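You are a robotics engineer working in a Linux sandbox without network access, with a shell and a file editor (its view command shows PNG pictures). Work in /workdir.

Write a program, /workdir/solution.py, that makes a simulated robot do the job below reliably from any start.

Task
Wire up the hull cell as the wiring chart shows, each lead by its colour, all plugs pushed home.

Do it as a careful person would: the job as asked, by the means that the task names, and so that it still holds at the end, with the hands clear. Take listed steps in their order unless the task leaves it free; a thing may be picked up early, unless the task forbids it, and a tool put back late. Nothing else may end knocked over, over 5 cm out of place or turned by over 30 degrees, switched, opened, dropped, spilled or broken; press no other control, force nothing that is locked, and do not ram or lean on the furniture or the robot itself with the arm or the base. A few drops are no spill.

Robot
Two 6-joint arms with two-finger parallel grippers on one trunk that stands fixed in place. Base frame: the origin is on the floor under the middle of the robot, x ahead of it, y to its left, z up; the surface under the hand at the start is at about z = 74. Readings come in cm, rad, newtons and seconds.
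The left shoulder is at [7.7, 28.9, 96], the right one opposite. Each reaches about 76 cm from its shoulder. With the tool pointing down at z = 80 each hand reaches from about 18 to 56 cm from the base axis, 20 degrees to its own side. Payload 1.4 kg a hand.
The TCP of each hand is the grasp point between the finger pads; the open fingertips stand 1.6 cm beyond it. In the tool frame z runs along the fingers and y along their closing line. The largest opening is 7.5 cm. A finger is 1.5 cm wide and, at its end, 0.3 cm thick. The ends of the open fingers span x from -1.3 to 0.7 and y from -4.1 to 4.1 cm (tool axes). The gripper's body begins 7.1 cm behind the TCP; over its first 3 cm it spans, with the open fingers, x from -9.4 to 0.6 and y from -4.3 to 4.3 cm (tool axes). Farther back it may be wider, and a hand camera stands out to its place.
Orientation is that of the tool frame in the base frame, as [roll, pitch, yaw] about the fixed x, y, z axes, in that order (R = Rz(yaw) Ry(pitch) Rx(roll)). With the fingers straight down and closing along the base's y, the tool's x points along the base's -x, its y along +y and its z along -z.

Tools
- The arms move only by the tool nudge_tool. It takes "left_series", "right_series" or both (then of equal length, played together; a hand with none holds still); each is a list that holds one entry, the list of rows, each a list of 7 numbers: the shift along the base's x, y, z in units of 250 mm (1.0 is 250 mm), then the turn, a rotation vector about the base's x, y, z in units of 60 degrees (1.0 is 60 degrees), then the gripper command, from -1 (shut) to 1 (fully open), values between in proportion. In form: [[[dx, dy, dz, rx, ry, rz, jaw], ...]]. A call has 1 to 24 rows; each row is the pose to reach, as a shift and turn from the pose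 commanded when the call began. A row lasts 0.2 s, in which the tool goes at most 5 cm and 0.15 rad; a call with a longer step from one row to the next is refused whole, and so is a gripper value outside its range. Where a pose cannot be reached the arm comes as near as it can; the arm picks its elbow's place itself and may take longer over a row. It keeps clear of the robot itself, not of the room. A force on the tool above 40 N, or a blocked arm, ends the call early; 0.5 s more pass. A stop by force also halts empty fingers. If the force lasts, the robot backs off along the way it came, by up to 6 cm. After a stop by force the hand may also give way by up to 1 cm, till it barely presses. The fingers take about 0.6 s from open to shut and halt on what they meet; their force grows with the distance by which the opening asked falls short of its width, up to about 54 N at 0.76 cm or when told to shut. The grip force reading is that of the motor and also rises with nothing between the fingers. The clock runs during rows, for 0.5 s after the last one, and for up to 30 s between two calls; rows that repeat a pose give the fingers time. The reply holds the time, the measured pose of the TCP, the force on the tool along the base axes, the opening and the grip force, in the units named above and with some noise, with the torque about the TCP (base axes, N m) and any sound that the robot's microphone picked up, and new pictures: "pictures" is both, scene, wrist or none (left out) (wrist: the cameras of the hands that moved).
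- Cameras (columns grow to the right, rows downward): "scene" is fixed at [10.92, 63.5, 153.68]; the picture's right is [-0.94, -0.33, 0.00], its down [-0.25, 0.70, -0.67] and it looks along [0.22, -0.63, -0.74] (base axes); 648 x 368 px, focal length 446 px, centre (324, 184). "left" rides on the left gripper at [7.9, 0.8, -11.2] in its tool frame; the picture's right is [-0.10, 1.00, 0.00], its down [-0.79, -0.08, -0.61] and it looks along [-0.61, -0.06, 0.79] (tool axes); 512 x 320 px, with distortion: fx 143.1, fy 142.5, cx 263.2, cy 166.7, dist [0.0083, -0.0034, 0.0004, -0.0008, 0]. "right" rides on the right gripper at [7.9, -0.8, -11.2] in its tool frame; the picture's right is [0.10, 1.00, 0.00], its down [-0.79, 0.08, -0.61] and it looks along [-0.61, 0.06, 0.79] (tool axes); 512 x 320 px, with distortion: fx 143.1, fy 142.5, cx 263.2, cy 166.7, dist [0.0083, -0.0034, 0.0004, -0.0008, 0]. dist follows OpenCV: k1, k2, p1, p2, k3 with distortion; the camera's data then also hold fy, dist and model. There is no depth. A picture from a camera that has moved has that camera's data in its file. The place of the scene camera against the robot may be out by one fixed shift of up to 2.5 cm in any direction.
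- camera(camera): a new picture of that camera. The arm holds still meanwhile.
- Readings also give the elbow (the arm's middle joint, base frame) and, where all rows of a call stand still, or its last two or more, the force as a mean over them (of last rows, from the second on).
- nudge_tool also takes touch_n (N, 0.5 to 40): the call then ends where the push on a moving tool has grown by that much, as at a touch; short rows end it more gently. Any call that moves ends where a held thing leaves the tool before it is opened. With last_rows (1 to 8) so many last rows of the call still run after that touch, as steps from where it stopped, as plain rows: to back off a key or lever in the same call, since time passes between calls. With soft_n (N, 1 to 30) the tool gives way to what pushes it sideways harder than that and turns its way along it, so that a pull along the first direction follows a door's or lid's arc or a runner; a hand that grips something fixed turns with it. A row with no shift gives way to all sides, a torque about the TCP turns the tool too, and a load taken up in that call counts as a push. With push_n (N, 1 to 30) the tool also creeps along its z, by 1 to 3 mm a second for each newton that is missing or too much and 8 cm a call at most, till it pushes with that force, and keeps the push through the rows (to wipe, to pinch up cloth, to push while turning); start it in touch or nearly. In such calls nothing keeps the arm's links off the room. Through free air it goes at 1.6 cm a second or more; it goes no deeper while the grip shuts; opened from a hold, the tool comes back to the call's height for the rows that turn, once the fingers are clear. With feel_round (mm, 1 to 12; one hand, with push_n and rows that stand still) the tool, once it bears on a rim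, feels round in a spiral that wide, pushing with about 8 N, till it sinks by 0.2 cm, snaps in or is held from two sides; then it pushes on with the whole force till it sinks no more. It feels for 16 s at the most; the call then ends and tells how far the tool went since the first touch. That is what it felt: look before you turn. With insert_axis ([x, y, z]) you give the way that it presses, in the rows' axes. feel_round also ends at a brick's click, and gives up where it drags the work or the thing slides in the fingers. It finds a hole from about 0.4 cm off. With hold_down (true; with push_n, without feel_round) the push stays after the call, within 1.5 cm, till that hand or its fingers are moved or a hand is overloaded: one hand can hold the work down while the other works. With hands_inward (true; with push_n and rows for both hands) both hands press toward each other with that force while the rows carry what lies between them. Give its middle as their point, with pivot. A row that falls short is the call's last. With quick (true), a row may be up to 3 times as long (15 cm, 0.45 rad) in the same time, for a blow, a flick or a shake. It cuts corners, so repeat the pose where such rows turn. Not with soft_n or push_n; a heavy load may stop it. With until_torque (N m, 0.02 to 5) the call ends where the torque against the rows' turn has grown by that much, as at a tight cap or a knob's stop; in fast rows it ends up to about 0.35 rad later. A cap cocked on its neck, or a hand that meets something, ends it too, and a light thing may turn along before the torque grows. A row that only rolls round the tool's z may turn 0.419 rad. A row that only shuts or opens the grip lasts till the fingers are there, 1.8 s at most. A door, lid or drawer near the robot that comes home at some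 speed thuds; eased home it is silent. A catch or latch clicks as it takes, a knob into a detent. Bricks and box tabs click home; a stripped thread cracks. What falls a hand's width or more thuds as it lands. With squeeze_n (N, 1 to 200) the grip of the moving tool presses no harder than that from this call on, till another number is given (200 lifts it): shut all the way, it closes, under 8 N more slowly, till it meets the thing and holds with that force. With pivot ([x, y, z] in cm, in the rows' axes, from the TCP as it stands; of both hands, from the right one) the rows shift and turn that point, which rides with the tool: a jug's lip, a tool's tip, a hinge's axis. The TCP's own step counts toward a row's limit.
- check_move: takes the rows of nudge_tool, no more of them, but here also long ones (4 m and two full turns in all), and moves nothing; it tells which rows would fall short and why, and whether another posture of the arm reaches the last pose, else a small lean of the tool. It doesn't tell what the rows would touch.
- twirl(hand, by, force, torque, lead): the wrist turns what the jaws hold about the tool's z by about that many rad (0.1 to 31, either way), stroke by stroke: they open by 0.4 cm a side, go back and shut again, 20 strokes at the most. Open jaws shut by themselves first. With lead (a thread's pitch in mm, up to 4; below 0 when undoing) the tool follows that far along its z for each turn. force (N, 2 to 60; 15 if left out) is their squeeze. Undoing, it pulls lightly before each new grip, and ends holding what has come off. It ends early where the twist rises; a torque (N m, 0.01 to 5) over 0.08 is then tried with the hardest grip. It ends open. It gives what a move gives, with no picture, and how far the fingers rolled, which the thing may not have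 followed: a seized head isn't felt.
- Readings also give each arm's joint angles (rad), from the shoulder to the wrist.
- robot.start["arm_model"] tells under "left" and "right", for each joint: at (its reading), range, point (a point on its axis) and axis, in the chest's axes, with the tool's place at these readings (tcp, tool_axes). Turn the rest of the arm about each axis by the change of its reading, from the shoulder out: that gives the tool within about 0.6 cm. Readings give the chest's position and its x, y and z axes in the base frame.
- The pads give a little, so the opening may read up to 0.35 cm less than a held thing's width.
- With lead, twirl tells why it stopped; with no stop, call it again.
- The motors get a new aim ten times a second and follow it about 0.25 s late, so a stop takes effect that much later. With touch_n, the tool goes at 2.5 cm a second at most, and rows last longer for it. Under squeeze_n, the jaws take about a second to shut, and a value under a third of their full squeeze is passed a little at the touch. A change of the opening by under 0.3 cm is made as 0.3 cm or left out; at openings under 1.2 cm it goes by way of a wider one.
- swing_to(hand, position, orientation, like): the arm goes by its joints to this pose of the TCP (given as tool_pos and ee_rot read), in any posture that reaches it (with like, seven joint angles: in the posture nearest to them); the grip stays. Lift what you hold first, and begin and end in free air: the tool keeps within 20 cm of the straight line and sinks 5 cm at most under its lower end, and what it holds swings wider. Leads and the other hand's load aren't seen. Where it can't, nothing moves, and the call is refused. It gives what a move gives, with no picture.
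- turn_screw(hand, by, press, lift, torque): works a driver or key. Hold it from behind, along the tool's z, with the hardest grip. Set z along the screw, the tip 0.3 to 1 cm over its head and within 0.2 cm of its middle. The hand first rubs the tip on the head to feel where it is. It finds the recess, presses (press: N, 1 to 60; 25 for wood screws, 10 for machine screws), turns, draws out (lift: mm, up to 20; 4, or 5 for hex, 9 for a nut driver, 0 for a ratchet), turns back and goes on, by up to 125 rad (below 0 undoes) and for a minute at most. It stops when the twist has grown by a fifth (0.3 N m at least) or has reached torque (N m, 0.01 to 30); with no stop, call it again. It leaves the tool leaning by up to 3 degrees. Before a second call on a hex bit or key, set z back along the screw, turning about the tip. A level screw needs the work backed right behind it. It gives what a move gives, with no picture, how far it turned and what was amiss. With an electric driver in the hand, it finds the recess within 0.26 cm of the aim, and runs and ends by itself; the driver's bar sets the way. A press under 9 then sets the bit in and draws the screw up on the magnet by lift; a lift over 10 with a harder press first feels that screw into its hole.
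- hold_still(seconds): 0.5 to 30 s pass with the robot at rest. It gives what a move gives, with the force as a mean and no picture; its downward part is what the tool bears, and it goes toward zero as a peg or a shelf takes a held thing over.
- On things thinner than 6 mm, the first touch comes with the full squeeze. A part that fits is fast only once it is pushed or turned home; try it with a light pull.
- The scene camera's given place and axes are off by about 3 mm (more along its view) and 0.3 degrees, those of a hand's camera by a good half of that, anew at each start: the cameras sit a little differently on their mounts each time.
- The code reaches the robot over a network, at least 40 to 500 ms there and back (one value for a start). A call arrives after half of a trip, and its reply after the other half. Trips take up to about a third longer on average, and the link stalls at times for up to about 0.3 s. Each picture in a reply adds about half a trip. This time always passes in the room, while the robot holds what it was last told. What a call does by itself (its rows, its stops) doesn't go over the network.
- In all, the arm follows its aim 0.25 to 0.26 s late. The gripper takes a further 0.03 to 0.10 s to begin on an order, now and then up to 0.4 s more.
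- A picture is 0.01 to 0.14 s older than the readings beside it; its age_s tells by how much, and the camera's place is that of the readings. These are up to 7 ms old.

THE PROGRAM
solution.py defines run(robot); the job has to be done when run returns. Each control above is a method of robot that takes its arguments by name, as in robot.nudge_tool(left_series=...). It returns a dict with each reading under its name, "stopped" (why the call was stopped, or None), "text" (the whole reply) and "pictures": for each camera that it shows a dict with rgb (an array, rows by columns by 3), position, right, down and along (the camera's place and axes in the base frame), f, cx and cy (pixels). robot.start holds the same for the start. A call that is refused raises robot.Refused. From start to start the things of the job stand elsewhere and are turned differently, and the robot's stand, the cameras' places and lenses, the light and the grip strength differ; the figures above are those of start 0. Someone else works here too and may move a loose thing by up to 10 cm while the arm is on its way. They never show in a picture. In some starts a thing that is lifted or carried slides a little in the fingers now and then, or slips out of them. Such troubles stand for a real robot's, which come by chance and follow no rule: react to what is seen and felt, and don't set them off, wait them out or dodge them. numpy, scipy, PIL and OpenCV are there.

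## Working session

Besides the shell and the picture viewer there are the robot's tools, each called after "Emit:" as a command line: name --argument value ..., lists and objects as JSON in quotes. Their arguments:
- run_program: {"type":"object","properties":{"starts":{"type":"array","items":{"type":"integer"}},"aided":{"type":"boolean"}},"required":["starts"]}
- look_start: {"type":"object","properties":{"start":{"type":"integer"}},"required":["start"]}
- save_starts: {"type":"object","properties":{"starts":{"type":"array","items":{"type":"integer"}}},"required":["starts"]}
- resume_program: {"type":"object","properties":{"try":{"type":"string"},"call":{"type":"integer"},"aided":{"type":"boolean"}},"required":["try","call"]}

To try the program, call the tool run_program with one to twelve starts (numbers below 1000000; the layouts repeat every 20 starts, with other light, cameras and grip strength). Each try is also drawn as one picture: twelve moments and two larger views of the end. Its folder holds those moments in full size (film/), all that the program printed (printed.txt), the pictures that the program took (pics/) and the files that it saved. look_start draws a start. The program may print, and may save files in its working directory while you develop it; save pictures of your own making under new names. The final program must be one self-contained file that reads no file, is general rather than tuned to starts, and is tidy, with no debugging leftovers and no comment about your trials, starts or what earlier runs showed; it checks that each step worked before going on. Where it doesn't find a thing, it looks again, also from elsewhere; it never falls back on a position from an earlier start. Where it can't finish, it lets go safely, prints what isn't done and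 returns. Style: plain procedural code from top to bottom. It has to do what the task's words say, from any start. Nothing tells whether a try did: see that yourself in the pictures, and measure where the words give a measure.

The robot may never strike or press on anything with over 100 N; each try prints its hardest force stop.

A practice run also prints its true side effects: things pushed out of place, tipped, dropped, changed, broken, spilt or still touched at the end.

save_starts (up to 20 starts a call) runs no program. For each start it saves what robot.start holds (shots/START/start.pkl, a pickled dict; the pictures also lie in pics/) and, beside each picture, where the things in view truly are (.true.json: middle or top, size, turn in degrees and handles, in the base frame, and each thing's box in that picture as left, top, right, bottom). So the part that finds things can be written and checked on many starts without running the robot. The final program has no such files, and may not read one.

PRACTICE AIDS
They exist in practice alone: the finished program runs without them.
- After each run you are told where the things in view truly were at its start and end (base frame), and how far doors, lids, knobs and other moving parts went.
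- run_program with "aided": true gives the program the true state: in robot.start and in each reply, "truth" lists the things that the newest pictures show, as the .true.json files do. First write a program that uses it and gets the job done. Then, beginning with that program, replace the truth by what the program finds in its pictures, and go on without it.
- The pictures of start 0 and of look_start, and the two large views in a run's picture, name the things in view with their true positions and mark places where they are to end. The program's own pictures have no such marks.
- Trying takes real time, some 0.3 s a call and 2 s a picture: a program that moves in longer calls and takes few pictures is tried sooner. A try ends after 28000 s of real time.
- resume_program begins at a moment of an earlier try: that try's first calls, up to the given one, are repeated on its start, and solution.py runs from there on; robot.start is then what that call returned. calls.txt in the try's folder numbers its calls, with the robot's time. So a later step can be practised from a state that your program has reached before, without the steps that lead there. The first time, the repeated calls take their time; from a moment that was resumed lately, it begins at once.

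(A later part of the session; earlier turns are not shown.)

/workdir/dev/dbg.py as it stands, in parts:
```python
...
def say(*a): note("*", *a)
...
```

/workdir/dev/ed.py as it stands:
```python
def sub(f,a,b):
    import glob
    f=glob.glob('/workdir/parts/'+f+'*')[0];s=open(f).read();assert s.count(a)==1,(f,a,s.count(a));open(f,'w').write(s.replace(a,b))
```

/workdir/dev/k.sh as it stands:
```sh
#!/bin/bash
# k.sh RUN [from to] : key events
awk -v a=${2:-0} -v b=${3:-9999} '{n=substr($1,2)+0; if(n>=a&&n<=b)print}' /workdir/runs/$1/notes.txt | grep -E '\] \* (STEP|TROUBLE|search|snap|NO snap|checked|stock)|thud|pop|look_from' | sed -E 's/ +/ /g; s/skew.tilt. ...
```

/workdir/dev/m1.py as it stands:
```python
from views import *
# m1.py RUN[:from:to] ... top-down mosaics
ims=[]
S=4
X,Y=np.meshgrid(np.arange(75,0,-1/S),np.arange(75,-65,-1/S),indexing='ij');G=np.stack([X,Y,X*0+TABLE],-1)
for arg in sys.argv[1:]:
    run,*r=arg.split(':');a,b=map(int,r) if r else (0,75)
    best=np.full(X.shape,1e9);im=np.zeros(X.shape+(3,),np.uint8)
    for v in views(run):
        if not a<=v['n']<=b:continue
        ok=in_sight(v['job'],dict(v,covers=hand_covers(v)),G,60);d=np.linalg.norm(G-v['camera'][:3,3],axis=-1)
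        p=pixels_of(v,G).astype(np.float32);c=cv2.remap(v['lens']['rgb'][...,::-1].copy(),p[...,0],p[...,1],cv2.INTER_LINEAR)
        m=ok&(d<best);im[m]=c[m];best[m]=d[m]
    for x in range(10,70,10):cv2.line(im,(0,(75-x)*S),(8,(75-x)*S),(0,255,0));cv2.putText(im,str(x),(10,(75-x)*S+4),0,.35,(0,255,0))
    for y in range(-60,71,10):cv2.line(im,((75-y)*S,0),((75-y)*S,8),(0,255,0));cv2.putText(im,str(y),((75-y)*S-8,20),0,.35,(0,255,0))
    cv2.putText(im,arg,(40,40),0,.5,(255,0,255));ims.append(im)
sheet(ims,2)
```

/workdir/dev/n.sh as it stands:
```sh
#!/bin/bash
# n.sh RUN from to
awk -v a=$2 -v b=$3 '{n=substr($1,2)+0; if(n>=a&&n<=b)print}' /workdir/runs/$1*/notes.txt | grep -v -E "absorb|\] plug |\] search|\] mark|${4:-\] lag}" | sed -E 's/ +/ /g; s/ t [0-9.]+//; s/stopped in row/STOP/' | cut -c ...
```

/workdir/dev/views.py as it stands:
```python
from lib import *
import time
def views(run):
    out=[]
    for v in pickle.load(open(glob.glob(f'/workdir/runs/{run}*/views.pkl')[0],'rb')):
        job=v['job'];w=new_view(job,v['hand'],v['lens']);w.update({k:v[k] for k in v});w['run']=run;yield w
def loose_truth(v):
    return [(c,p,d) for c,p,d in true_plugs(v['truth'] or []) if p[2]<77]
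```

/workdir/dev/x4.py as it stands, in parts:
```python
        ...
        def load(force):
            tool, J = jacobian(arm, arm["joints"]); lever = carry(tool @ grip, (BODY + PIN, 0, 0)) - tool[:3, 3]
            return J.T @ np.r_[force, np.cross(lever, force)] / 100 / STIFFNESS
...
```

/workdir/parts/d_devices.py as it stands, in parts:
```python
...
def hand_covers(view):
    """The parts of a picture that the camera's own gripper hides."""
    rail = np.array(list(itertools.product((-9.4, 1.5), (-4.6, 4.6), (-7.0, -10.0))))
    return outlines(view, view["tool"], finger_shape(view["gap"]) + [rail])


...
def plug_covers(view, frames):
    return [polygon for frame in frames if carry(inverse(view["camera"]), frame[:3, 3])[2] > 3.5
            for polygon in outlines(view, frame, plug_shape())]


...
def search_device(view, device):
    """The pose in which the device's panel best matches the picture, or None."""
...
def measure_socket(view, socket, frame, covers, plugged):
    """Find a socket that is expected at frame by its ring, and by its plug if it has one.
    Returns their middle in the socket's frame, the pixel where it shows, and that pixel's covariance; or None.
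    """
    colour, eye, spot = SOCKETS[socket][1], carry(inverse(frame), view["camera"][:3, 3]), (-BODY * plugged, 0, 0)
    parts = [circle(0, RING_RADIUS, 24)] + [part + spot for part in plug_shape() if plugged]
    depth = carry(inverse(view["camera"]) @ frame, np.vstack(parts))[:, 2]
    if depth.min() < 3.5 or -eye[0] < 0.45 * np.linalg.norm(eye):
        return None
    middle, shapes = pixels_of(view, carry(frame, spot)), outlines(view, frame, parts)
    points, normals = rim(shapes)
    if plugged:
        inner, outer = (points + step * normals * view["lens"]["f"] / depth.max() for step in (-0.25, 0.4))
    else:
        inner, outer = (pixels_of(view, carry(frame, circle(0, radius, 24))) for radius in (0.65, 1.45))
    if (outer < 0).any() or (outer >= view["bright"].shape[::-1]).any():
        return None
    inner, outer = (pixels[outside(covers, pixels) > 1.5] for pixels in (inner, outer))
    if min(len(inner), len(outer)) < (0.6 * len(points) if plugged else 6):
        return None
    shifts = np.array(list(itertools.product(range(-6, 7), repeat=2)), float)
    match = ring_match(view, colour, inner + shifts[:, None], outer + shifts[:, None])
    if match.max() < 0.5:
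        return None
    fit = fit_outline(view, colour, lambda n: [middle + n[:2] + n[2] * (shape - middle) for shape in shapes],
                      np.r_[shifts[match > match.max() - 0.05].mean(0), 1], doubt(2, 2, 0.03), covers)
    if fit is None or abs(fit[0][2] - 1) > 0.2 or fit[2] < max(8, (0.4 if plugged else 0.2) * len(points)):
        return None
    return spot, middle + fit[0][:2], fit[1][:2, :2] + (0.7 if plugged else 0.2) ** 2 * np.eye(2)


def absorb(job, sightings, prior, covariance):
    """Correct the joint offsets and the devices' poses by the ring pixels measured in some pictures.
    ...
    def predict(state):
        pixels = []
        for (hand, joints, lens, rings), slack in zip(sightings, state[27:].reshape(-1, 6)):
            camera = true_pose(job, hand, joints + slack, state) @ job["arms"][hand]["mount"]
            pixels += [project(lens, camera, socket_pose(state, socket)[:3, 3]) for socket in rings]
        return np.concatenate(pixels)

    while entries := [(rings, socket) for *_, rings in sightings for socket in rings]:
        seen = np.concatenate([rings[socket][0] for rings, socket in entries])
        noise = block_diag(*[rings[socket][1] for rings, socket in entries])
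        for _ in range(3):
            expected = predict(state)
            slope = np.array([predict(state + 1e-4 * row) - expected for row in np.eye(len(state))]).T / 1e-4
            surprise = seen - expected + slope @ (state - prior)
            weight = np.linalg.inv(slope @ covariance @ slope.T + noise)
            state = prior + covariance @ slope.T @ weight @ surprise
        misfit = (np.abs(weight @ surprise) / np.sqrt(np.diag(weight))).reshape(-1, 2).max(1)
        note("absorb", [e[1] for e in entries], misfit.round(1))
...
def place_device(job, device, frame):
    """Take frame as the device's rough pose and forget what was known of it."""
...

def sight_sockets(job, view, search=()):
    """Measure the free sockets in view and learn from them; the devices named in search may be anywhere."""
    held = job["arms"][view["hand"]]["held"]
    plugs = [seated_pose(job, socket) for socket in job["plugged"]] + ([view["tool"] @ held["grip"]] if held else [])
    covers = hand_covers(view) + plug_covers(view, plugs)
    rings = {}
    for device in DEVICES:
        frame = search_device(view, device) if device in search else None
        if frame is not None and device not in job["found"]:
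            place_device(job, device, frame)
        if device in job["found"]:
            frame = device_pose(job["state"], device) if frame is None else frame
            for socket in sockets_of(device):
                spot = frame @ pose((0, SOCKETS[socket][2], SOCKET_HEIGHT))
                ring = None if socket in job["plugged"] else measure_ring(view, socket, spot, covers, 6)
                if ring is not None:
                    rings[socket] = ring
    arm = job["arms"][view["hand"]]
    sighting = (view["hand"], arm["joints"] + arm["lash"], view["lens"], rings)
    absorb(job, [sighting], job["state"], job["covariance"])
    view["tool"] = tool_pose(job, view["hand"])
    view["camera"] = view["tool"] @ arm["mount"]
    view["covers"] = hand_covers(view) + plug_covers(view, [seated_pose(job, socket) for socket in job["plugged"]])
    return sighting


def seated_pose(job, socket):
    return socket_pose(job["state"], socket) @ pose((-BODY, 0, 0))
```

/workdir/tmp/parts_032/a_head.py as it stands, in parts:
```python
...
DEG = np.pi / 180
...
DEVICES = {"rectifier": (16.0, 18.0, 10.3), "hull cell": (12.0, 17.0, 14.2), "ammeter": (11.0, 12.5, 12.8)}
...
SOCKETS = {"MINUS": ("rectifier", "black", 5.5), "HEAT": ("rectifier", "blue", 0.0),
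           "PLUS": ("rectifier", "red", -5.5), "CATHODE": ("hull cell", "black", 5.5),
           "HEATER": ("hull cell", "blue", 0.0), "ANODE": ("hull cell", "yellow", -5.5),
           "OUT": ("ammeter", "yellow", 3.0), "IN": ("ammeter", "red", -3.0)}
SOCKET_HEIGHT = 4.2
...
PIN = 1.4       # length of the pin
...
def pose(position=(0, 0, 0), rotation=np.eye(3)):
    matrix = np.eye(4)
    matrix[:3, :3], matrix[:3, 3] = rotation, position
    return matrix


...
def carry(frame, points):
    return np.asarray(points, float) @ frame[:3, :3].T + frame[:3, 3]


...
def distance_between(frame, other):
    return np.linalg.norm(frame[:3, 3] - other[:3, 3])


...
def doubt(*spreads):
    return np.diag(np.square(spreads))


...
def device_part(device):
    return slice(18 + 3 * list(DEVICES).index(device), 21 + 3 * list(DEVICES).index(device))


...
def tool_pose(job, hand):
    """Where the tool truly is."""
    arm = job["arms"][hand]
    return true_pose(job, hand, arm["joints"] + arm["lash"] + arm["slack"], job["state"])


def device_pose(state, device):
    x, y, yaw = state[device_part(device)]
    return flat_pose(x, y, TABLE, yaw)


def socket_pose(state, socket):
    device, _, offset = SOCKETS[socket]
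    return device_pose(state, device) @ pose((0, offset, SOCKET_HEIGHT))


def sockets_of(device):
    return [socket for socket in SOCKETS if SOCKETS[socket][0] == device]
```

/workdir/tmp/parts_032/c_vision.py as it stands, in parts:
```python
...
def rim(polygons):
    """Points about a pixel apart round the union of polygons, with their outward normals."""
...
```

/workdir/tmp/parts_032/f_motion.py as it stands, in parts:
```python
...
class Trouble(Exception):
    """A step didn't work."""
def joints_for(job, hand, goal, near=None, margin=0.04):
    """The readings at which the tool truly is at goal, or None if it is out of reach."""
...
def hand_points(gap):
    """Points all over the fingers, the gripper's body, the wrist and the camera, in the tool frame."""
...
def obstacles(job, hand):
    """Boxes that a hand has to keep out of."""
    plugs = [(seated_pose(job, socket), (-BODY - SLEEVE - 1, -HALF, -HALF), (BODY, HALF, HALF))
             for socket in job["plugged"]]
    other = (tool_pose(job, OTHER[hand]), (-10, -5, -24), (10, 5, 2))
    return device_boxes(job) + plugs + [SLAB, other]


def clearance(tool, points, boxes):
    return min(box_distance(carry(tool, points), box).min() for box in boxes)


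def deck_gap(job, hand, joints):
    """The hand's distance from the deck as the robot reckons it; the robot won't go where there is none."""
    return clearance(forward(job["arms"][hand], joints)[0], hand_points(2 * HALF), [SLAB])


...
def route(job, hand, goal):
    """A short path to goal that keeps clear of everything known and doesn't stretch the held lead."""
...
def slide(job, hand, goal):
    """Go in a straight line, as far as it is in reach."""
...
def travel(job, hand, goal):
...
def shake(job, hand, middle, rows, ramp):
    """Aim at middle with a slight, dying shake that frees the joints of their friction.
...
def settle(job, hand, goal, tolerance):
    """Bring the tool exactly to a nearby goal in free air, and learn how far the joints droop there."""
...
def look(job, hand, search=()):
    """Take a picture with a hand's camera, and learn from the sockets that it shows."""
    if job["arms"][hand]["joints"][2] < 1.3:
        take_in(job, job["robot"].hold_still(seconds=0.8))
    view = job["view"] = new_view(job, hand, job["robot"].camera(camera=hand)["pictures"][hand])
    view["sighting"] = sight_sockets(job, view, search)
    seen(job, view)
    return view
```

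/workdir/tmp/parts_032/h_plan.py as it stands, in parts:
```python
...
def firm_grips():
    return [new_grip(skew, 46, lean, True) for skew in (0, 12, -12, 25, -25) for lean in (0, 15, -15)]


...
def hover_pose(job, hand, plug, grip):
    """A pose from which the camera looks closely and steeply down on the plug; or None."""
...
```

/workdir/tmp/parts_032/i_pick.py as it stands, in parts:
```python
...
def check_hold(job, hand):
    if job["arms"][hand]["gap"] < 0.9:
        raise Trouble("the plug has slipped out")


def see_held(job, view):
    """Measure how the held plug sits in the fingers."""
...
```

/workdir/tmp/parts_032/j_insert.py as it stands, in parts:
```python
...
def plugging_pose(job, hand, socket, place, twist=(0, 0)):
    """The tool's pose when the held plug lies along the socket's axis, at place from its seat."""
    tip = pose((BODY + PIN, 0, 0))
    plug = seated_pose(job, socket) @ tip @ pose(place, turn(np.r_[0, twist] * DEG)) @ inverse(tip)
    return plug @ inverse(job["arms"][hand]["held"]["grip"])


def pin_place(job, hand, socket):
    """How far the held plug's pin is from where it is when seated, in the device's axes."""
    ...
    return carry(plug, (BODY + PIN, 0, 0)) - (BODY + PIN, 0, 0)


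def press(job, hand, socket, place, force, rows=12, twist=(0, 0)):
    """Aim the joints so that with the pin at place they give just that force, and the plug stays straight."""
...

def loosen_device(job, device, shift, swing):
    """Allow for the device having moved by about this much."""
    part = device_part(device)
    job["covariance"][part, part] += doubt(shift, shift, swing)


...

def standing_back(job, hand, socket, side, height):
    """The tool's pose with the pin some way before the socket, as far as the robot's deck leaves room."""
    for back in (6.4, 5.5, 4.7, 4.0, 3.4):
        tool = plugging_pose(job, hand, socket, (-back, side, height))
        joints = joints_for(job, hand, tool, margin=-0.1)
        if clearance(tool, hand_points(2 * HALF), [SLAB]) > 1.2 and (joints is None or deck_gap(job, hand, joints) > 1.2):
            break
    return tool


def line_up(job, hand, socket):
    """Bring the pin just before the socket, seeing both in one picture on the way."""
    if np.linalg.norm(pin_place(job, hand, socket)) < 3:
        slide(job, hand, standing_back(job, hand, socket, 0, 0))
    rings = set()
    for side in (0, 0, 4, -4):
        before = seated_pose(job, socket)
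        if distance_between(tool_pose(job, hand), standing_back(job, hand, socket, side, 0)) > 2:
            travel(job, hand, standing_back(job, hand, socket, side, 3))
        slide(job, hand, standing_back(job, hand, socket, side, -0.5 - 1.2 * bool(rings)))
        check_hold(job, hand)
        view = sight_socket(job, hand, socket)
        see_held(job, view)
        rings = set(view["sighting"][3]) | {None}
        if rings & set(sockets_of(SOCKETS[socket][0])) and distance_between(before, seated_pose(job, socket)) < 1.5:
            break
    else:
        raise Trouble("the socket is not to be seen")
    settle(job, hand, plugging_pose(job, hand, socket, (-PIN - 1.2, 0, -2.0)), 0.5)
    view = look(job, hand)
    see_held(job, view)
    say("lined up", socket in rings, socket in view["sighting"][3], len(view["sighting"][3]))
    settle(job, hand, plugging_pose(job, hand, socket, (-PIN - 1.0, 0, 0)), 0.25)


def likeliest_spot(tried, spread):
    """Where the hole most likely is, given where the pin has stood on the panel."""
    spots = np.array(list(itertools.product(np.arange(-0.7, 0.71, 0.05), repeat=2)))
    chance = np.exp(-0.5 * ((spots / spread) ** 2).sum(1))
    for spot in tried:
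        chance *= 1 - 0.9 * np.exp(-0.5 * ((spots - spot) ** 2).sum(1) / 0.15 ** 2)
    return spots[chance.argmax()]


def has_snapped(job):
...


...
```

```bash
cd /workdir/dev && python - <<'E'
from ed import sub
sub('d','(0.7 if plugged else 0.2) ** 2 * np.eye(2)','(0.2 + 0.07 * plugged * scale) ** 2 * np.eye(2)')
sub('d','''    points, normals = rim(shapes)
    if plugged:
        inner, outer = (points + step * normals * view["lens"]["f"] / depth.max() for step in (-0.25, 0.4))
''','''    (points, normals), scale = rim(shapes), view["lens"]["f"] * np.linalg.norm(eye) / depth.max() ** 2
    if plugged:
        inner, outer = (points + step * normals * view["lens"]["f"] / depth.max() for step in (-0.25, 0.4))
''')
sub('d','socket_pose(state, socket)[:3, 3]) for socket in rings]','carry(socket_pose(state, socket), rings[socket][0])) for socket in rings]')
sub('d','seen = np.concatenate([rings[socket][0] for','seen = np.concatenate([rings[socket][1] for')
sub('d','block_diag(*[rings[socket][1] for','block_diag(*[rings[socket][2] for')
f='/workdir/parts/d_devices.py';s=open(f).read()
a=s.index('def sight_sockets');b=s.index('def seated_pose')
s=s[:a]+'''def sight_sockets(job, view, search=()):
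    """Measure the sockets in view and learn from them; the devices named in search may be anywhere."""
    arm, rings = job["arms"][view["hand"]], {}
    covers = hand_covers(view) + plug_covers(view, [view["tool"] @ arm["held"]["grip"]] if arm["held"] else [])
    for device in DEVICES:
        frame = search_device(view, device) if device in search else None
        if frame is not None and device not in job["found"]:
            place_device(job, device, frame)
        if device in job["found"]:
            frame = device_pose(job["state"], device) if frame is None else frame
            for socket in sockets_of(device):
                others = plug_covers(view, [seated_pose(job, other) for other in job["plugged"] - {socket}])
                ring = measure_socket(view, socket, frame @ pose((0, SOCKETS[socket][2], SOCKET_HEIGHT)),
                                      covers + others, socket in job["plugged"])
                if ring is not None and socket not in job["wedged"]:
                    rings[socket] = ring
    view["sighting"] = (view["hand"], arm["joints"] + arm["lash"], view["lens"], rings)
    absorb(job, [view["sighting"]], job["state"], job["covariance"])
    view["tool"] = tool_pose(job, view["hand"])
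    view["camera"] = view["tool"] @ arm["mount"]
    view["covers"] = hand_covers(view) + plug_covers(view, [seated_pose(job, socket) for socket in job["plugged"]])


def sockets_seen(view, device):
    return sum(socket in view["sighting"][3] for socket in sockets_of(device))


def loosen_device(job, device, shift, swing):
    """Allow for the device having moved by about this much."""
    part = device_part(device)
    job["covariance"] = job["covariance"].copy()
    job["covariance"][part, part] += doubt(shift, shift, swing)


def track_device(job, view, device):
    """Take the device as having moved if that accounts for more of its sockets in the view."""
    for shift, swing, search in ((0.7, 5 * DEG, []), (6, 20 * DEG, [device])):
        if sockets_seen(view, device) < len(sockets_of(device)):
            trial, again = dict(job, arms={hand: dict(arm) for hand, arm in job["arms"].items()}), dict(view)
            loosen_device(trial, device, shift, swing)
            sight_sockets(trial, again, search)
            if sockets_seen(again, device) > max(sockets_seen(view, device), 1):
                say("moved", device, shift, (trial["state"] - job["state"])[device_part(device)])
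                job["state"], job["covariance"] = trial["state"], trial["covariance"]
                job["arms"][view["hand"]]["slack"] = trial["arms"][view["hand"]]["slack"]
                view.update(again)


def is_known(job, device):
    """Whether the way that the device faces is known well enough for plugging."""
    return np.sqrt(np.diag(job["covariance"])[device_part(device)][2]) < 1.0 * DEG


'''+s[b:]
open(f,'w').write(s)
sub('f','    view["sighting"] = sight_sockets(job, view, search)\n','    sight_sockets(job, view, search)\n')
f='/workdir/parts/j_insert.py';s=open(f).read()
a=s.index('def loosen_device');b=s.index('def standing_back')
s=s[:a]+s[b:]
a=s.index('def line_up');b=s.index('def likeliest_spot')
s=s[:a]+'''def stand_before(job, hand, socket, side, height):
    if distance_between(tool_pose(job, hand), standing_back(job, hand, socket, side, height)) > 2:
        travel(job, hand, standing_back(job, hand, socket, side, max(height, 3)))
    slide(job, hand, standing_back(job, hand, socket, side, height))
    check_hold(job, hand)


def line_up(job, hand, socket):
    """Bring the pin just before the socket, seeing both in one picture on the way."""
    device, sighted = SOCKETS[socket][0], False
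    if np.linalg.norm(pin_place(job, hand, socket)) < 3:
        slide(job, hand, standing_back(job, hand, socket, 0, 0))
    stand_before(job, hand, socket, 0, -0.5)
    for side, height in ((0, -0.5), (7, 7), (-7, 7), (4, 12), (-4, 12), (0, -1.7)):
        with contextlib.suppress(Trouble):    # another place will do
            stand_before(job, hand, socket, side, height)
        check_hold(job, hand)
        view = look(job, hand)
        track_device(job, view, device)
        see_held(job, view)
        sighted |= sockets_seen(view, device) > 1
        say("sighted", side, height, sockets_seen(view, device), np.sqrt(np.diag(job["covariance"])[device_part(device)]) / (1, 1, DEG))
        if sighted and is_known(job, device):
            break
    if not sighted:
        raise Trouble("the socket is not to be seen")
    stand_before(job, hand, socket, 0, -0.5)
    settle(job, hand, plugging_pose(job, hand, socket, (-PIN - 1.2, 0, -2.0)), 0.5)
    view = look(job, hand)
    see_held(job, view)
    say("lined up", socket in view["sighting"][3], len(view["sighting"][3]))
    settle(job, hand, plugging_pose(job, hand, socket, (-PIN - 1.0, 0, 0)), 0.25)


'''+s[b:]
open(f,'w').write(s)
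E
cat > m5.py <<'E'
from views import *
# yaw sd at line-up views; and replay of the tracker on the views of a run
import collections
S=[]
for run in ['032_start%d'%k for k in (5,8,11,13,15,16,18,10)]:
    for v in pickle.load(open(f'/workdir/runs/{run}/views.pkl','rb')):
        if v['job']['arms'][v['hand']]['held']:S.append(np.sqrt(np.diag(v['job']['covariance']))[[20,23,26]]/DEG)
print(np.percentile(S,(10,50,90,99),axis=0))
E
python m5.py; ./n.sh 032_start12 57 86 '\] (lag|mount)' 130 | grep -E 'rub|entered|snap' | head -14;  ./n.sh 032_start17 127 134 '\] (lag|mount)' 130 | tail -6; ./n.sh 032_start17 348 356 '\] (lag|mount)' 130 | tail -9
```

```text
[[ 0.47  0.47  0.47]
 [ 0.84  0.85  0.5 ]
 [ 4.71  1.72  3.57]
 [20.01  5.22 20.48]]
[62] rub [0. 0.] [-0.06 -0.23] [-1.55 0.19 0.05] [-1.11 0.18 -0.15]
[64] rub [-0.1 0. ] [-0.23 -0.26] [-1.26 0.13 -0.2 ] [-1.01 0.18 -0.14]
[66] rub [-0.1 0.05] [-0.37 -0.11] [-1.29 0.1 -0.17] [-1.02 0.19 -0.15]
[68] rub [-0.1 0.1] [-0.49 0.05] [-1.25 0.11 -0.16] [-1. 0.15 -0.12]
[70] rub [-0.1 0.1] [-0.6 0.21] [-1.24 0.15 -0.15] [-1. 0.18 -0.13]
[72] rub [-0.15 0.1 ] [-0.6 0.36] [-1.37 0.06 -0.09] [-1.01 0.14 -0.13]
[74] rub [-0.15 0.1 ] [-0.6 0.48] [-1.51 -0.19 0.34] [-1.47 -0.16 0.31]
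[76] rub [-0.2 0.05] [-0.6 0.3] [-1.49 -0.51 0.38] [-1.43 -0.45 0.31]
[78] rub [-0.2 0.05] [-0.41 0.1 ] [-1.53 -0.41 0.24] [-1.43 -0.37 0.23]
[80] rub [-0.2 0. ] [-0.29 -0.04] [-1.51 -0.15 0.27] [-1.44 -0.14 0.28]
[82] rub [-0.2 -0.05] [-0.32 -0.23] [-1.51 -0.36 -0.39] [-1.44 -0.37 -0.35]
[84] rub [-0.2 -0.05] [-0.22 -0.03] [-1.49 -0.16 -0.04] [-1.46 -0.12 -0.06]
[84] * NO snap False
[131] settle left [-0.03 -0.04 -0.01] [-0.94 -0.06 -1.13 -0.66 0.53 -0.97]
[132] l 17 [28.92, 35.81, 75.92] F [-1.5, 1.7, 3.1] gap 2.98 0.20 
[133] l 3 [28.77, 35.86, 75.93] F [0.9, -0.3, 1.4] gap 1.32 51.70 
[133] * gripped [ 0.16 -0.12 0.1 ] 1.32 51.70
[134] l 5 [28.5, 35.96, 83.25] F [0.0, -0.1, -2.7] gap 1.32 52.00 
[134] * TROUBLE there is no clear way
[352] r 17 [19.82, -18.7, 77.28] F [0.4, -0.6, -0.5] gap 3.04 0.00 
[352] settle right [0.05 0.07 0.05] [ 1.37 -1.41 0.38 -0.47 -2.25 -1.96]
[353] r 20 [18.82, -19.21, 76.2] F [5.0, 2.0, 9.9] gap 3.00 0.00 
[354] r 3 [18.27, -19.43, 75.34] F [-0.3, 0.9, 3.2] gap 0.00 40.10 
[354] * gripped [-0.57 -0.43 -1.13] 0.00 40.10
[355] r 3 [17.38, -19.95, 76.38] F [0.8, -0.7, 9.0] gap 2.94 0.00 
[355] * TROUBLE the fingers didn't shut on the plug alone
[356] r 6 [22.84, -20.14, 83.22] F [0.6, 0.7, -2.8] gap 3.00 0.10 
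[356] * search ['red'] True
```

```bash
cd /workdir/dev && cat > m6.py <<'E'
from lib import *
say=note
def job_at(run,n):
    return [m[2] for m in pickle.load(open(f'/workdir/runs/{run}/marks.pkl','rb')) if m[0]==n][-1]
if __name__=='__main__':
  for n,hand,s in ((134,'left','MINUS'),(176,'left','CATHODE'),(193,'right','CATHODE')):
    job=job_at('032_start17',n);g=standing_back(job,hand,s,0,3);arm=job['arms'][hand]
    e=joints_for(job,hand,g,margin=0.02);held=arm['held']
    pts=hand_points(arm['opening']);B=obstacles(job,hand)
    print(n,tool_pose(job,hand)[:3,3],g[:3,3],e,'clear',[round(clearance(g,pts,[b]),1) for b in B],'deck',e is not None and deck_gap(job,hand,e),held['anchor'],held['range'],route(job,hand,g) is not None)
    for back in (6.4,5.5,4.7,4,3.4):
        t=plugging_pose(job,hand,s,(-back,0,3));j=joints_for(job,hand,t,margin=-0.1);print('   ',back,j,route(job,hand,t) is not None)
  print(arm['low'],arm['high'])
E
python m6.py; ./k.sh 032_start15 | grep -B2 -E "TROUBLE" | cut -c1-110; ./k.sh 032_start5 | grep -B1 TROUBLE | cut -c1-110;  ./k.sh 032_start11 | grep -B1 TROUBLE | cut -c1-110
```

```text
134 [27.78 35.72 83.06] [32.95 22.81 82.02] [ 0.5  -0.05  2.79 -0.3   2.14  0.57] clear [np.float64(4.7), np.float64(14.1), np.float64(32.8), np.float64(4.2), np.float64(19.9), np.float64(0.2), np.float64(53.6)] deck 0.7950135193546402 None 38.0 False
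    6.4 [ 0.62 -0.14  2.85 -0.21  2.21  0.68] False
    5.5 [ 0.58 -0.12  2.83 -0.24  2.19  0.64] False
    4.7 [ 0.55 -0.09  2.82 -0.26  2.17  0.61] False
    4 [ 0.52 -0.07  2.8  -0.28  2.16  0.59] False
    3.4 [ 0.5  -0.05  2.79 -0.3   2.14  0.57] False
176 [ 31.69 -13.19  82.54] [34.26  6.13 82.19] [ 0.9   0.28  2.33 -0.08  2.18  0.69] clear [np.float64(8.1), np.float64(7.2), np.float64(18.3), np.float64(14.9), np.float64(10.3), np.float64(5.5), np.float64(1.5), np.float64(37.9)] deck 1.9354712580241937 [33.33 22.84 78.2 ] 38.0 False
    6.4 [ 0.9   0.28  2.33 -0.08  2.18  0.69] False
    5.5 [ 0.87  0.3   2.31 -0.09  2.17  0.67] True
    4.7 [ 0.85  0.31  2.29 -0.09  2.16  0.65] True
    4 [ 0.84  0.33  2.28 -0.1   2.15  0.64] True
    3.4 [ 0.82  0.34  2.26 -0.1   2.14  0.62] True
193 [ 31.53 -12.91  82.93] [34.18  6.14 82.21] [1.08 0.6  1.82 0.25 2.26 0.99] clear [np.float64(8.2), np.float64(7.4), np.float64(18.4), np.float64(14.9), np.float64(10.3), np.float64(5.5), np.float64(1.4), np.float64(25.5)] deck 1.5897082735889327 [33.36 22.85 78.2 ] 38.0 False
    6.4 [1.08 0.6  1.82 0.25 2.26 0.99] False
    5.5 [1.06 0.61 1.8  0.25 2.25 0.97] True
    4.7 [1.04 0.62 1.78 0.24 2.24 0.95] True
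    4 [1.03 0.63 1.77 0.24 2.23 0.93] True
    3.4 [1.02 0.64 1.75 0.23 2.23 0.92] True
[-2.58 -1.54  0.03 -1.54  0.03 -2.06] [3.02 2.06 3.05 1.54 3.11 2.06]
[218] STEP black [36.49 27.79] 53 left MINUS [0, 46, 0] cost 0.00 share 0.96 r 23
[220] STEP black [36.44 27.43] 54 left MINUS [0, 46, 0] cost 0.00 share 0.96 r 20
[225] TROUBLE stopped in row 9 (left hand): the force on the tool passed its limit at 40 N (the readings are f
--
[257] STEP yellow [23.55 18.26] 87 right ANODE [0, 46, 0] clutter 0.21 cost 1.07 share 0.98 r 22
[260] STEP yellow [23.76 18.26] 86 right ANODE [0, 46, 0] clutter 1 cost 5.00 share 0.92 r 20
[265] TROUBLE stopped in row 11 (right hand): the force on the tool passed its limit at 40 N (the readings are
--
[425] snap True
[428] STEP red [25.6 26.62] 90 right PLUS [0, 46, 0] cost 0.45 share 0.82 r 22
[428] TROUBLE there is no clear way
[295] STEP red [ 24.78 -25.29] -114 right shift [0, 0, 0] back cost 2.50 share 0.95 r 21
[300] TROUBLE stopped in row 9 (right hand): the force on the tool passed its limit at 40 N (the readings are 
[45] STEP blue [46.24 36.05] 83 left HEAT [-25, 46, -15] clutter 0.04 cost 2.69 share 0.96 r 21
[50] TROUBLE stopped in row 9 (left hand): the force on the tool passed its limit at 40 N (the readings are fr
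```

```bash
cd /workdir/dev && for a in "032_start15 221 226" "032_start15 261 266" "032_start5 296 301" "032_start11 46 51"; do ./n.sh $a '\] (lag|mount)' 128 | grep -v -E "TROUBLE" | tail -6 | sed 's/np.float64//; s/array//g'; echo; done | cut -c1-120; ./n.sh 032_start15 425 430 | head -8
```

```text
[223] close ((0.8082191780821918), ([-0.01, -0.2 , -0.1 ]), ([36.59, 27.31, 74.59]))
[224] l 15 [36.99, 25.51, 77.82] F [0.5, -1.3, -1.6] gap 3.00 0.10 
[224] settle left [ 0.09 -0.14 0. ] [-0.58 0.2 -2.02 -0.98 -1.24 0.86]
[225] l 17 [37.17, 25.28, 76.22] F [0.2, 0.2, 0.1] gap 3.00 0.30 STOP 9 (left hand): the force on the tool passed its li
[226] l 6 [36.93, 25.5, 84.2] F [0.2, 0.3, -2.8] gap 3.00 0.20 
[226] * STEP black [36.44 27.43] 54 right MINUS skew/tilt/lean [0, 46, 0] clutter 0.00 cost 0.96 share 0.96 r 20

[263] close ((0.8382352941176471), ([0.03, 0.02, 0.39]), ([23.73, 18.3 , 75.04]))
[264] r 15 [23.71, 18.89, 80.04] F [-0.3, 0.6, -1.1] gap 3.00 0.00 
[264] settle right [-0.13 0.01 0.05] [ 0.15 -3.03 -2.5 8.01 0.99 -0.38]
[265] r 17 [23.81, 18.92, 78.27] F [0.8, -0.1, 0.7] gap 3.00 0.30 STOP 11 (right hand): the force on the tool passed its
[266] r 5 [23.76, 18.36, 85.76] F [1.0, 0.4, -2.0] gap 3.00 0.10 
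[266] * STEP yellow [ 25.83 -36.33] -93 right OUT skew/tilt/lean [0, 46, 0] clutter 0.00 cost 2.40 share 0.98 r 26

[298] close ((0.9333333333333333), ([ 0.01, 0. , -0.11]), ([ 24.78, -25.31, 74.57]))
[299] r 16 [24.25, -25.28, 76.92] F [-1.6, -0.6, -0.4] gap 3.04 0.10 
[299] settle right [-0.04 -0.03 0.01] [-1.95 -1.68 1.71 -0.26 1.04 0.38]
[300] r 18 [24.26, -25.29, 75.52] F [-1.0, 0.3, 0.2] gap 3.04 0.10 STOP 9 (right hand): the force on the tool passed its
[301] r 5 [23.97, -25.4, 83.45] F [0.6, -0.5, -2.9] gap 3.04 0.00 
[301] * STEP red [ 24.78 -25.29] -114 left shift skew/tilt/lean [0, 40, 0] clutter 0.00 cost 4.50 share 0.95 r 21

[48] close ((0.9761904761904762), ([0.02, 0.05, 0.07]), ([46.2 , 36.07, 74.72]))
[49] l 15 [44.34, 34.59, 77.87] F [-1.2, -0.3, 0.3] gap 4.00 0.20 
[49] settle left [0.04 0.1 0.08] [ 0.6 -1.07 -1.1 1.88 1.18 0.12]
[50] l 17 [44.54, 34.36, 75.91] F [0.5, 0.7, -0.9] gap 4.00 0.10 STOP 9 (left hand): the force on the tool passed its li
[51] l 5 [44.45, 34.45, 83.6] F [-0.2, 0.3, -2.7] gap 4.00 0.00 
[51] * STEP blue [46.24 36.05] 83 left shift skew/tilt/lean [0, 0, 0] clutter 0.05 cost 3.74 share 0.96 r 21

[425] r 8 [51.35, -23.11, 81.31] F [-17.9, -0.4, 4.5] gap 1.27 50.00 snap
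[425] * push (0, 0) 28 1.72 SNAP
[425] * snap True
[426] r 10 [51.07, -22.96, 81.11] F [3.4, 2.1, -1.5] gap 1.27 50.40 
[427] r 3 [51.11, -22.92, 81.16] F [3.4, 0.9, -1.9] gap 2.98 0.10 
[428] r 4 [47.9, -22.85, 85.92] F [4.0, -0.1, -1.9] gap 2.98 0.10 
[428] * STEP red [25.6 26.62] 90 right PLUS skew/tilt/lean [0, 46, 0] clutter 0.00 cost 0.45 share 0.82 r 22
[428] * TROUBLE there is no clear way
```

```bash
cd /workdir/dev && python - <<'E'
from ed import sub
sub('f','def route(job, hand, goal):\n    """A short path to goal that keeps clear of everything known and doesn\'t stretch the held lead."""',
'def route(job, hand, goal, room):\n    """A short path to goal that leaves room to everything known and doesn\'t stretch the held lead."""')
sub('f','min(2.0, ends[0][1] + gain[0], ends[1][1] + gain[1])','min(room, ends[0][1] + gain[0], ends[1][1] + gain[1])')
sub('f','path = route(job, hand, goal)\n','path = route(job, hand, goal, 2.0) or route(job, hand, goal, 1.0) or route(job, hand, goal, 0.2)\n')
sub('i','    shake(job, hand, joints + arm["droop"], 15, 9)','    with contextlib.suppress(Trouble):    # a stop means that they are there\n        shake(job, hand, joints + arm["droop"], 17, 14)')
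sub('j','''        if pushed[0] > min(face + 0.55, np.median(depths or [np.inf]) + 0.3) or has_snapped(job):
''','''        sunk = pushed[0] > min(face + 0.55, np.median(depths or [np.inf]) + 0.3)
        stuck = len(depths) > 1 and min(pushed[0], *depths[-2:]) > face + 0.3 and np.abs(place[1:] - tried[-2]).max() < 0.1
        if sunk or stuck or has_snapped(job):
''')
sub('j','''        loosen_device(job, SOCKETS[socket][0], 0.1, 0.7 * DEG)
        press(job, hand, socket, pin_place(job, hand, socket) - (0.3, 0, 0), (0, 0, 0), 6)
''','''        place = press(job, hand, socket, pin_place(job, hand, socket) - (0.3, 0, 0), (0, 0, 0), 6)
        slid = max(place[0] - face - PIN - 0.2, 0)
        say("slid", place[0] - face)
        loosen_device(job, SOCKETS[socket][0], 0.1 + slid, (0.7 + 5 * slid + 2 * (not has_snapped(job))) * DEG)
''')
E
cat > m7.py <<'E'
from m6 import *
for n,hand,s in ((134,'left','MINUS'),(176,'left','CATHODE'),(193,'right','CATHODE')):
    job=job_at('032_start17',n);g=standing_back(job,hand,s,0,3)
    print([route(job,hand,g,r) is not None for r in (2,1,.2)])
job=job_at('032_start15',428) if 0 else [m[2] for m in pickle.load(open('/workdir/runs/032_start15/marks.pkl','rb')) if m[0]==428][0]
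p=[p for p in job['loose'] if p['colour']=='red' and p['pose'][1,3]>0][0];g=hover_pose(job,'right',p['pose'],firm_grips()[0])
t=tool_pose(job,'right');print(g[:3,3],tool_pose(job,'left')[:3,3],[route(job,'right',g,r) is not None for r in (2,1,.2)],[round(float(clearance(t,hand_points(3),[b])),1) for b in obstacles(job,'right')],job['arms']['right']['joints'])
E
python m7.py; cat > m8.py <<'E'
from lib import *
import re
# depth after the snap, at zero force, minus face
D=[]
for d in glob.glob('/workdir/runs/032*'):
    for l in open(d+'/notes.txt'):
        if 'SNAP' in l:D.append([float(x) for x in re.findall(r'\) (\d+) ([-\d.]+)',l)[0]])
D=np.array(D);print(len(D),np.percentile(D[:,1],(0,10,50,90,100)),np.unique(D[:,0],return_counts=True))
E
python m8.py
```

```text
[False, False, True]
[False, True, True]
[False, True, True]
[25.6  26.96 83.76] [ 26.86  44.31 100.83] [False, True, True] [22.0, 4.4, 3.5, 17.8, 30.8, 36.2, 3.9, 7.9, 13.0, 13.6, 56.2] [ 0.2   0.24  2.33 -0.32  1.69  0.18]
82 [1.15 1.44 1.59 1.97 2.97] (array([17., 21., 24., 28.]), array([ 7, 36, 38,  1]))
```

```bash
cd /workdir/dev && ./k.sh 032_start3 0 200 | cut -c1-100 | head -14; ./n.sh 032_start3 83 90 '\] (lag|mount)' 100 | grep -E '^\[[0-9]+\] [lr] '; python m1.py 032_start3:0:50 032_start3:89:130 && python -c "
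import cv2;a=cv2.imread('/workdir/tmp/a.png');cv2.imwrite('/workdir/tmp/a.png',cv2.resize(__import__('numpy').hstack([a[20:250,40:420],a[20:250,600:980]]),None,fx=1.7,fy=1.7,interpolation=cv2.INTER_CUBIC))"
```

```text
[47] stock ['black', 'blue', 'yellow', 'red'] 6 [('black', [44.0, -1.0]), ('blue', [42.0, 30.0]), ('
[47] STEP black [44.2 -0.71] -98 left CATHODE [12, 46, 15] clutter 0.04 cost 1.94 share 1.00 r 30
[49] STEP black [44.27 -0.81] -97 left CATHODE [12, 46, 15] clutter 0.22 cost 2.83 share 0.98 r 21
[69] snap True
[72] search ['black'] True
[76] STEP black [50.54 45.6 ] 80 left shift [0, 0, 0] cost 3.50 share 0.99 r 23
[79] STEP black [50.5 45.64] 82 left shift [0, 0, 0] cost 2.50 share 0.97 r 21
[89] TROUBLE the hand didn't get there
[98] STEP black [50.17 45.18] 68 left shift [0, 0, 0] high cost 6.05 share 0.96 r 22
[101] STEP black [50.15 45.15] 69 left shift [0, 0, 0] high cost 5.05 share 0.96 r 22
[116] STEP black [32.66 27.48] 114 left shift [0, 0, 0] cost 5.50 share 0.92 r 23
[118] search ['black', 'yellow'] True
[120] STEP black [32.77 26.82] 115 left shift [0, 0, 0] cost 5.50 share 0.91 r 23
[122] search ['black'] True
[84] l 16 [49.55, 45.74, 77.33] F [0.7, 0.7, -0.7] gap 3.03 0.10 
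[85] l 18 [49.83, 45.97, 75.6] F [-1.2, 0.4, 1.5] gap 3.03 0.00 
[86] l 3 [49.76, 45.99, 75.63] F [-1.7, -1.0, 1.5] gap 1.29 57.60 
[87] l 4 [49.02, 44.69, 78.59] F [0.6, -2.2, -8.4] gap 1.29 57.50 
[88] l 24 [35.99, 24.14, 81.86] F [0.6, 7.6, -2.6] gap 1.29 57.50 
[89] l 3 [37.11, 23.26, 79.91] F [-2.5, 7.5, -1.3] gap 1.29 58.00 
[90] l 5 [34.33, 24.85, 81.14] F [7.7, 5.5, -2.9] gap 1.29 57.70 
```

View /workdir/tmp/a.png

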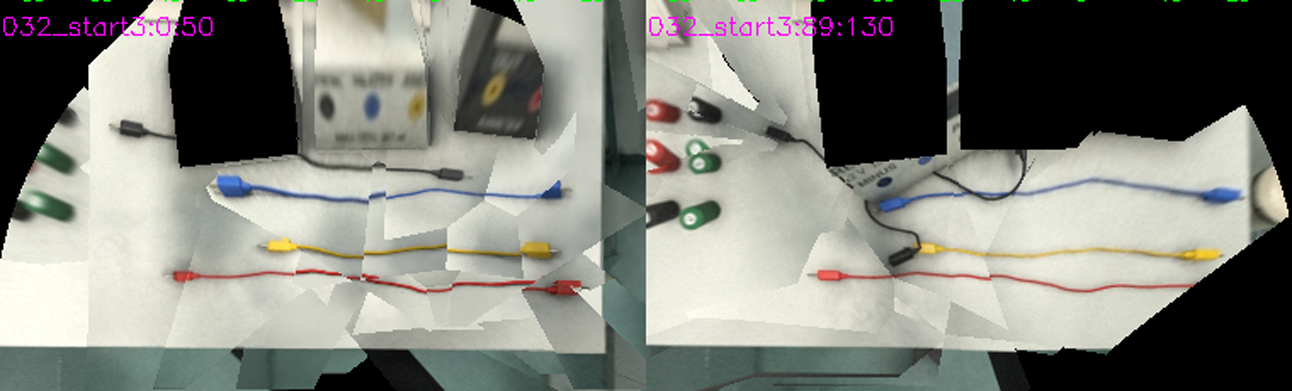

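```bash
cd /workdir && cat > solution.py <<'E'
import numpy as np
def show(r,tag):
    T=[t for t in r.get("truth") or [] if t["name"] in("rectifier","black plug")]
    print(tag,r["left_tool_pos"],r["left_ft_force"],r["stopped"],r.get("heard"),[(t["name"][:3],np.round(t["centre"],2).tolist(),t["yaw"]) for t in T if t["name"]=="rectifier"])
def run(robot):
    r=robot.nudge_tool(left_series=[[[0,0,0.03,0,0,0,-1]]*2],pictures="scene");show(r,0)
    for k in range(5):
        r=robot.nudge_tool(left_series=[[[-0.02*i,0,0,0,0,0,-1] for i in range(1,9)]],pictures="scene");show(r,k+1)
E
```

```text
(no output)
```

Emit:
resume_program --try "032_start3" --call 86 --aided true

```text
start 3: the program ran to its end; ended at 205 s after 6 calls; force stops 0; side effects: hc black lead a is still touched; picture: runs/033_start3/film.png
truly, at the start (base frame, cm): red lead middle [28.5, 11.0, 74.3]; red plug middle [29.1, 38.6, 74.7], turned 62.0 degrees; red plug middle [27.6, -16.7, 74.7], turned 96.0 degrees; yellow lead middle [32.6, 5.1, 74.3]; yellow plug middle [33.3, 24.8, 74.7], turned 121.0 degrees; yellow plug middle [32.1, -14.6, 74.7], turned 98.0 degrees; black lead middle [47.0, 23.0, 74.3]; black plug middle [50.0, 46.5, 74.8], turned 82.0 degrees; black plug middle [43.9, -0.5, 74.7], turned 82.0 degrees; blue lead middle [41.1, 7.7, 74.3]; blue plug middle [41.6, 31.4, 74.7], turned 93.0 degrees; blue plug middle [40.7, -16.0, 74.7], turned 93.0 degrees; rectifier middle [53.9, 31.0, 79.2], turned -83.0 degrees; hull cell middle [53.8, 11.0, 81.1], turned -89.0 degrees; ammeter middle [55.2, -7.6, 80.4], turned -97.0 degrees; green specimen middle [38.5, 56.0, 75.2], turned 58.0 degrees
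truly, at the end (base frame, cm): red lead middle [28.5, 11.0, 74.3]; red plug middle [29.1, 38.6, 74.7], turned 62.0 degrees; red plug middle [27.6, -16.7, 74.7], turned 96.0 degrees; yellow lead middle [32.6, 5.1, 74.3]; yellow plug middle [33.3, 24.8, 74.7], turned 121.0 degrees; yellow plug middle [32.1, -14.6, 74.7], turned 98.0 degrees; black lead middle [42.3, 26.8, 75.2]; black plug middle [37.5, 44.7, 76.0], turned 1.0 degrees; black plug middle [46.4, 16.4, 78.2], turned 93.0 degrees; blue lead middle [40.9, 7.7, 74.3]; blue plug middle [41.2, 31.4, 74.7], turned 71.0 degrees; blue plug middle [40.7, -16.0, 74.7], turned 89.0 degrees; green specimen middle [38.5, 56.0, 75.2], turned 58.0 degrees; green specimen middle [45.5, 56.0, 75.2], turned -53.0 degrees; black specimen middle [38.5, 62.0, 75.2], turned -90.0 degrees; rectifier middle [50.7, 31.5, 79.2], turned -74.0 degrees
0 [49.66, 45.93, 75.66] [-1.5, -0.3, -1.7] None None [('rec', [53.9, 31.0, 79.2], -83.0)]
1 [46.44, 45.42, 75.63] [9.2, 2.1, -1.3] None None [('rec', [53.9, 31.0, 79.2], -83.0)]
2 [43.97, 44.66, 75.76] [8.2, -1.1, -2.2] None None [('rec', [53.9, 31.0, 79.2], -83.0)]
3 [42.35, 44.08, 76.04] [18.6, -7.9, -6.7] None None [('rec', [53.8, 31.0, 79.2], -83.0)]
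4 [39.48, 44.25, 76.39] [14.2, -5.8, -8.1] None None []
5 [36.63, 44.54, 76.65] [18.3, -8.2, -7.3] None None [('rec', [50.8, 31.4, 79.2], -74.0)]
```

```bash
cd /workdir && cat > solution.py <<'E'
import numpy as np
def show(r,tag):
    T=[t for t in r.get("truth") or [] if t["name"] in("rectifier","black plug")]
    print(tag,r["left_tool_pos"],r["left_ft_force"],r["stopped"],r.get("heard"),[(t["name"][:3],np.round(t["centre"],2).tolist(),t["yaw"]) for t in T if t["name"]=="rectifier"])
def run(robot):
    r=robot.nudge_tool(left_series=[[[0,0,0.03,0,0,0,-1]]*2],pictures="scene");show(r,0)
    r=robot.nudge_tool(left_series=[[[-0.19*i,0,0,0,0,0,-1] for i in (1,2,3,4,5,5,5)]],pictures="both");show(r,1)
E
```

```text
(no output)
```

Emit:
resume_program --try "032_start3" --call 86 --aided true

```text
start 3: the program ran to its end; ended at 195 s after 2 calls; force stops 0; side effects: hc black lead a is still touched; picture: runs/034_start3/film.png
truly, at the start (base frame, cm): red lead middle [28.5, 11.0, 74.3]; red plug middle [29.1, 38.6, 74.7], turned 62.0 degrees; red plug middle [27.6, -16.7, 74.7], turned 96.0 degrees; yellow lead middle [32.6, 5.1, 74.3]; yellow plug middle [33.3, 24.8, 74.7], turned 121.0 degrees; yellow plug middle [32.1, -14.6, 74.7], turned 98.0 degrees; black lead middle [47.0, 23.0, 74.3]; black plug middle [50.0, 46.5, 74.8], turned 82.0 degrees; black plug middle [43.9, -0.5, 74.7], turned 82.0 degrees; blue lead middle [41.1, 7.7, 74.3]; blue plug middle [41.6, 31.4, 74.7], turned 93.0 degrees; blue plug middle [40.7, -16.0, 74.7], turned 93.0 degrees; rectifier middle [53.9, 31.0, 79.2], turned -83.0 degrees; hull cell middle [53.8, 11.0, 81.1], turned -89.0 degrees; ammeter middle [55.2, -7.6, 80.4], turned -97.0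 degrees; green specimen middle [38.5, 56.0, 75.2], turned 58.0 degrees
truly, at the end (base frame, cm): red lead middle [28.5, 11.0, 74.3]; red plug middle [29.1, 38.6, 74.7], turned 62.0 degrees; red plug middle [27.6, -16.7, 74.7], turned 96.0 degrees; yellow lead middle [32.6, 5.1, 74.3]; yellow plug middle [33.3, 24.8, 74.7], turned 121.0 degrees; yellow plug middle [32.1, -14.6, 74.7], turned 98.0 degrees; black lead middle [39.2, 27.5, 75.3]; black plug middle [32.4, 45.7, 75.8], turned 4.0 degrees; black plug middle [46.4, 16.4, 78.2], turned 94.0 degrees; blue lead middle [40.1, 7.7, 74.3]; blue plug middle [37.2, 31.3, 74.7], turned 88.0 degrees; blue plug middle [40.7, -16.0, 74.7], turned 86.0 degrees; green specimen middle [38.5, 56.0, 75.2], turned 58.0 degrees; green specimen middle [45.5, 56.0, 75.2], turned -53.0 degrees; black specimen middle [38.5, 62.0, 75.2], turned -90.0 degrees; rectifier middle [46.4, 33.8, 79.2], turned -67.0 degrees
0 [49.66, 45.93, 75.66] [-1.5, -0.3, -1.7] None None [('rec', [53.9, 31.0, 79.2], -83.0)]
1 [31.36, 45.26, 76.36] [12.8, -4.5, -5.6] None None [('rec', [46.4, 33.8, 79.2], -67.0)]
```

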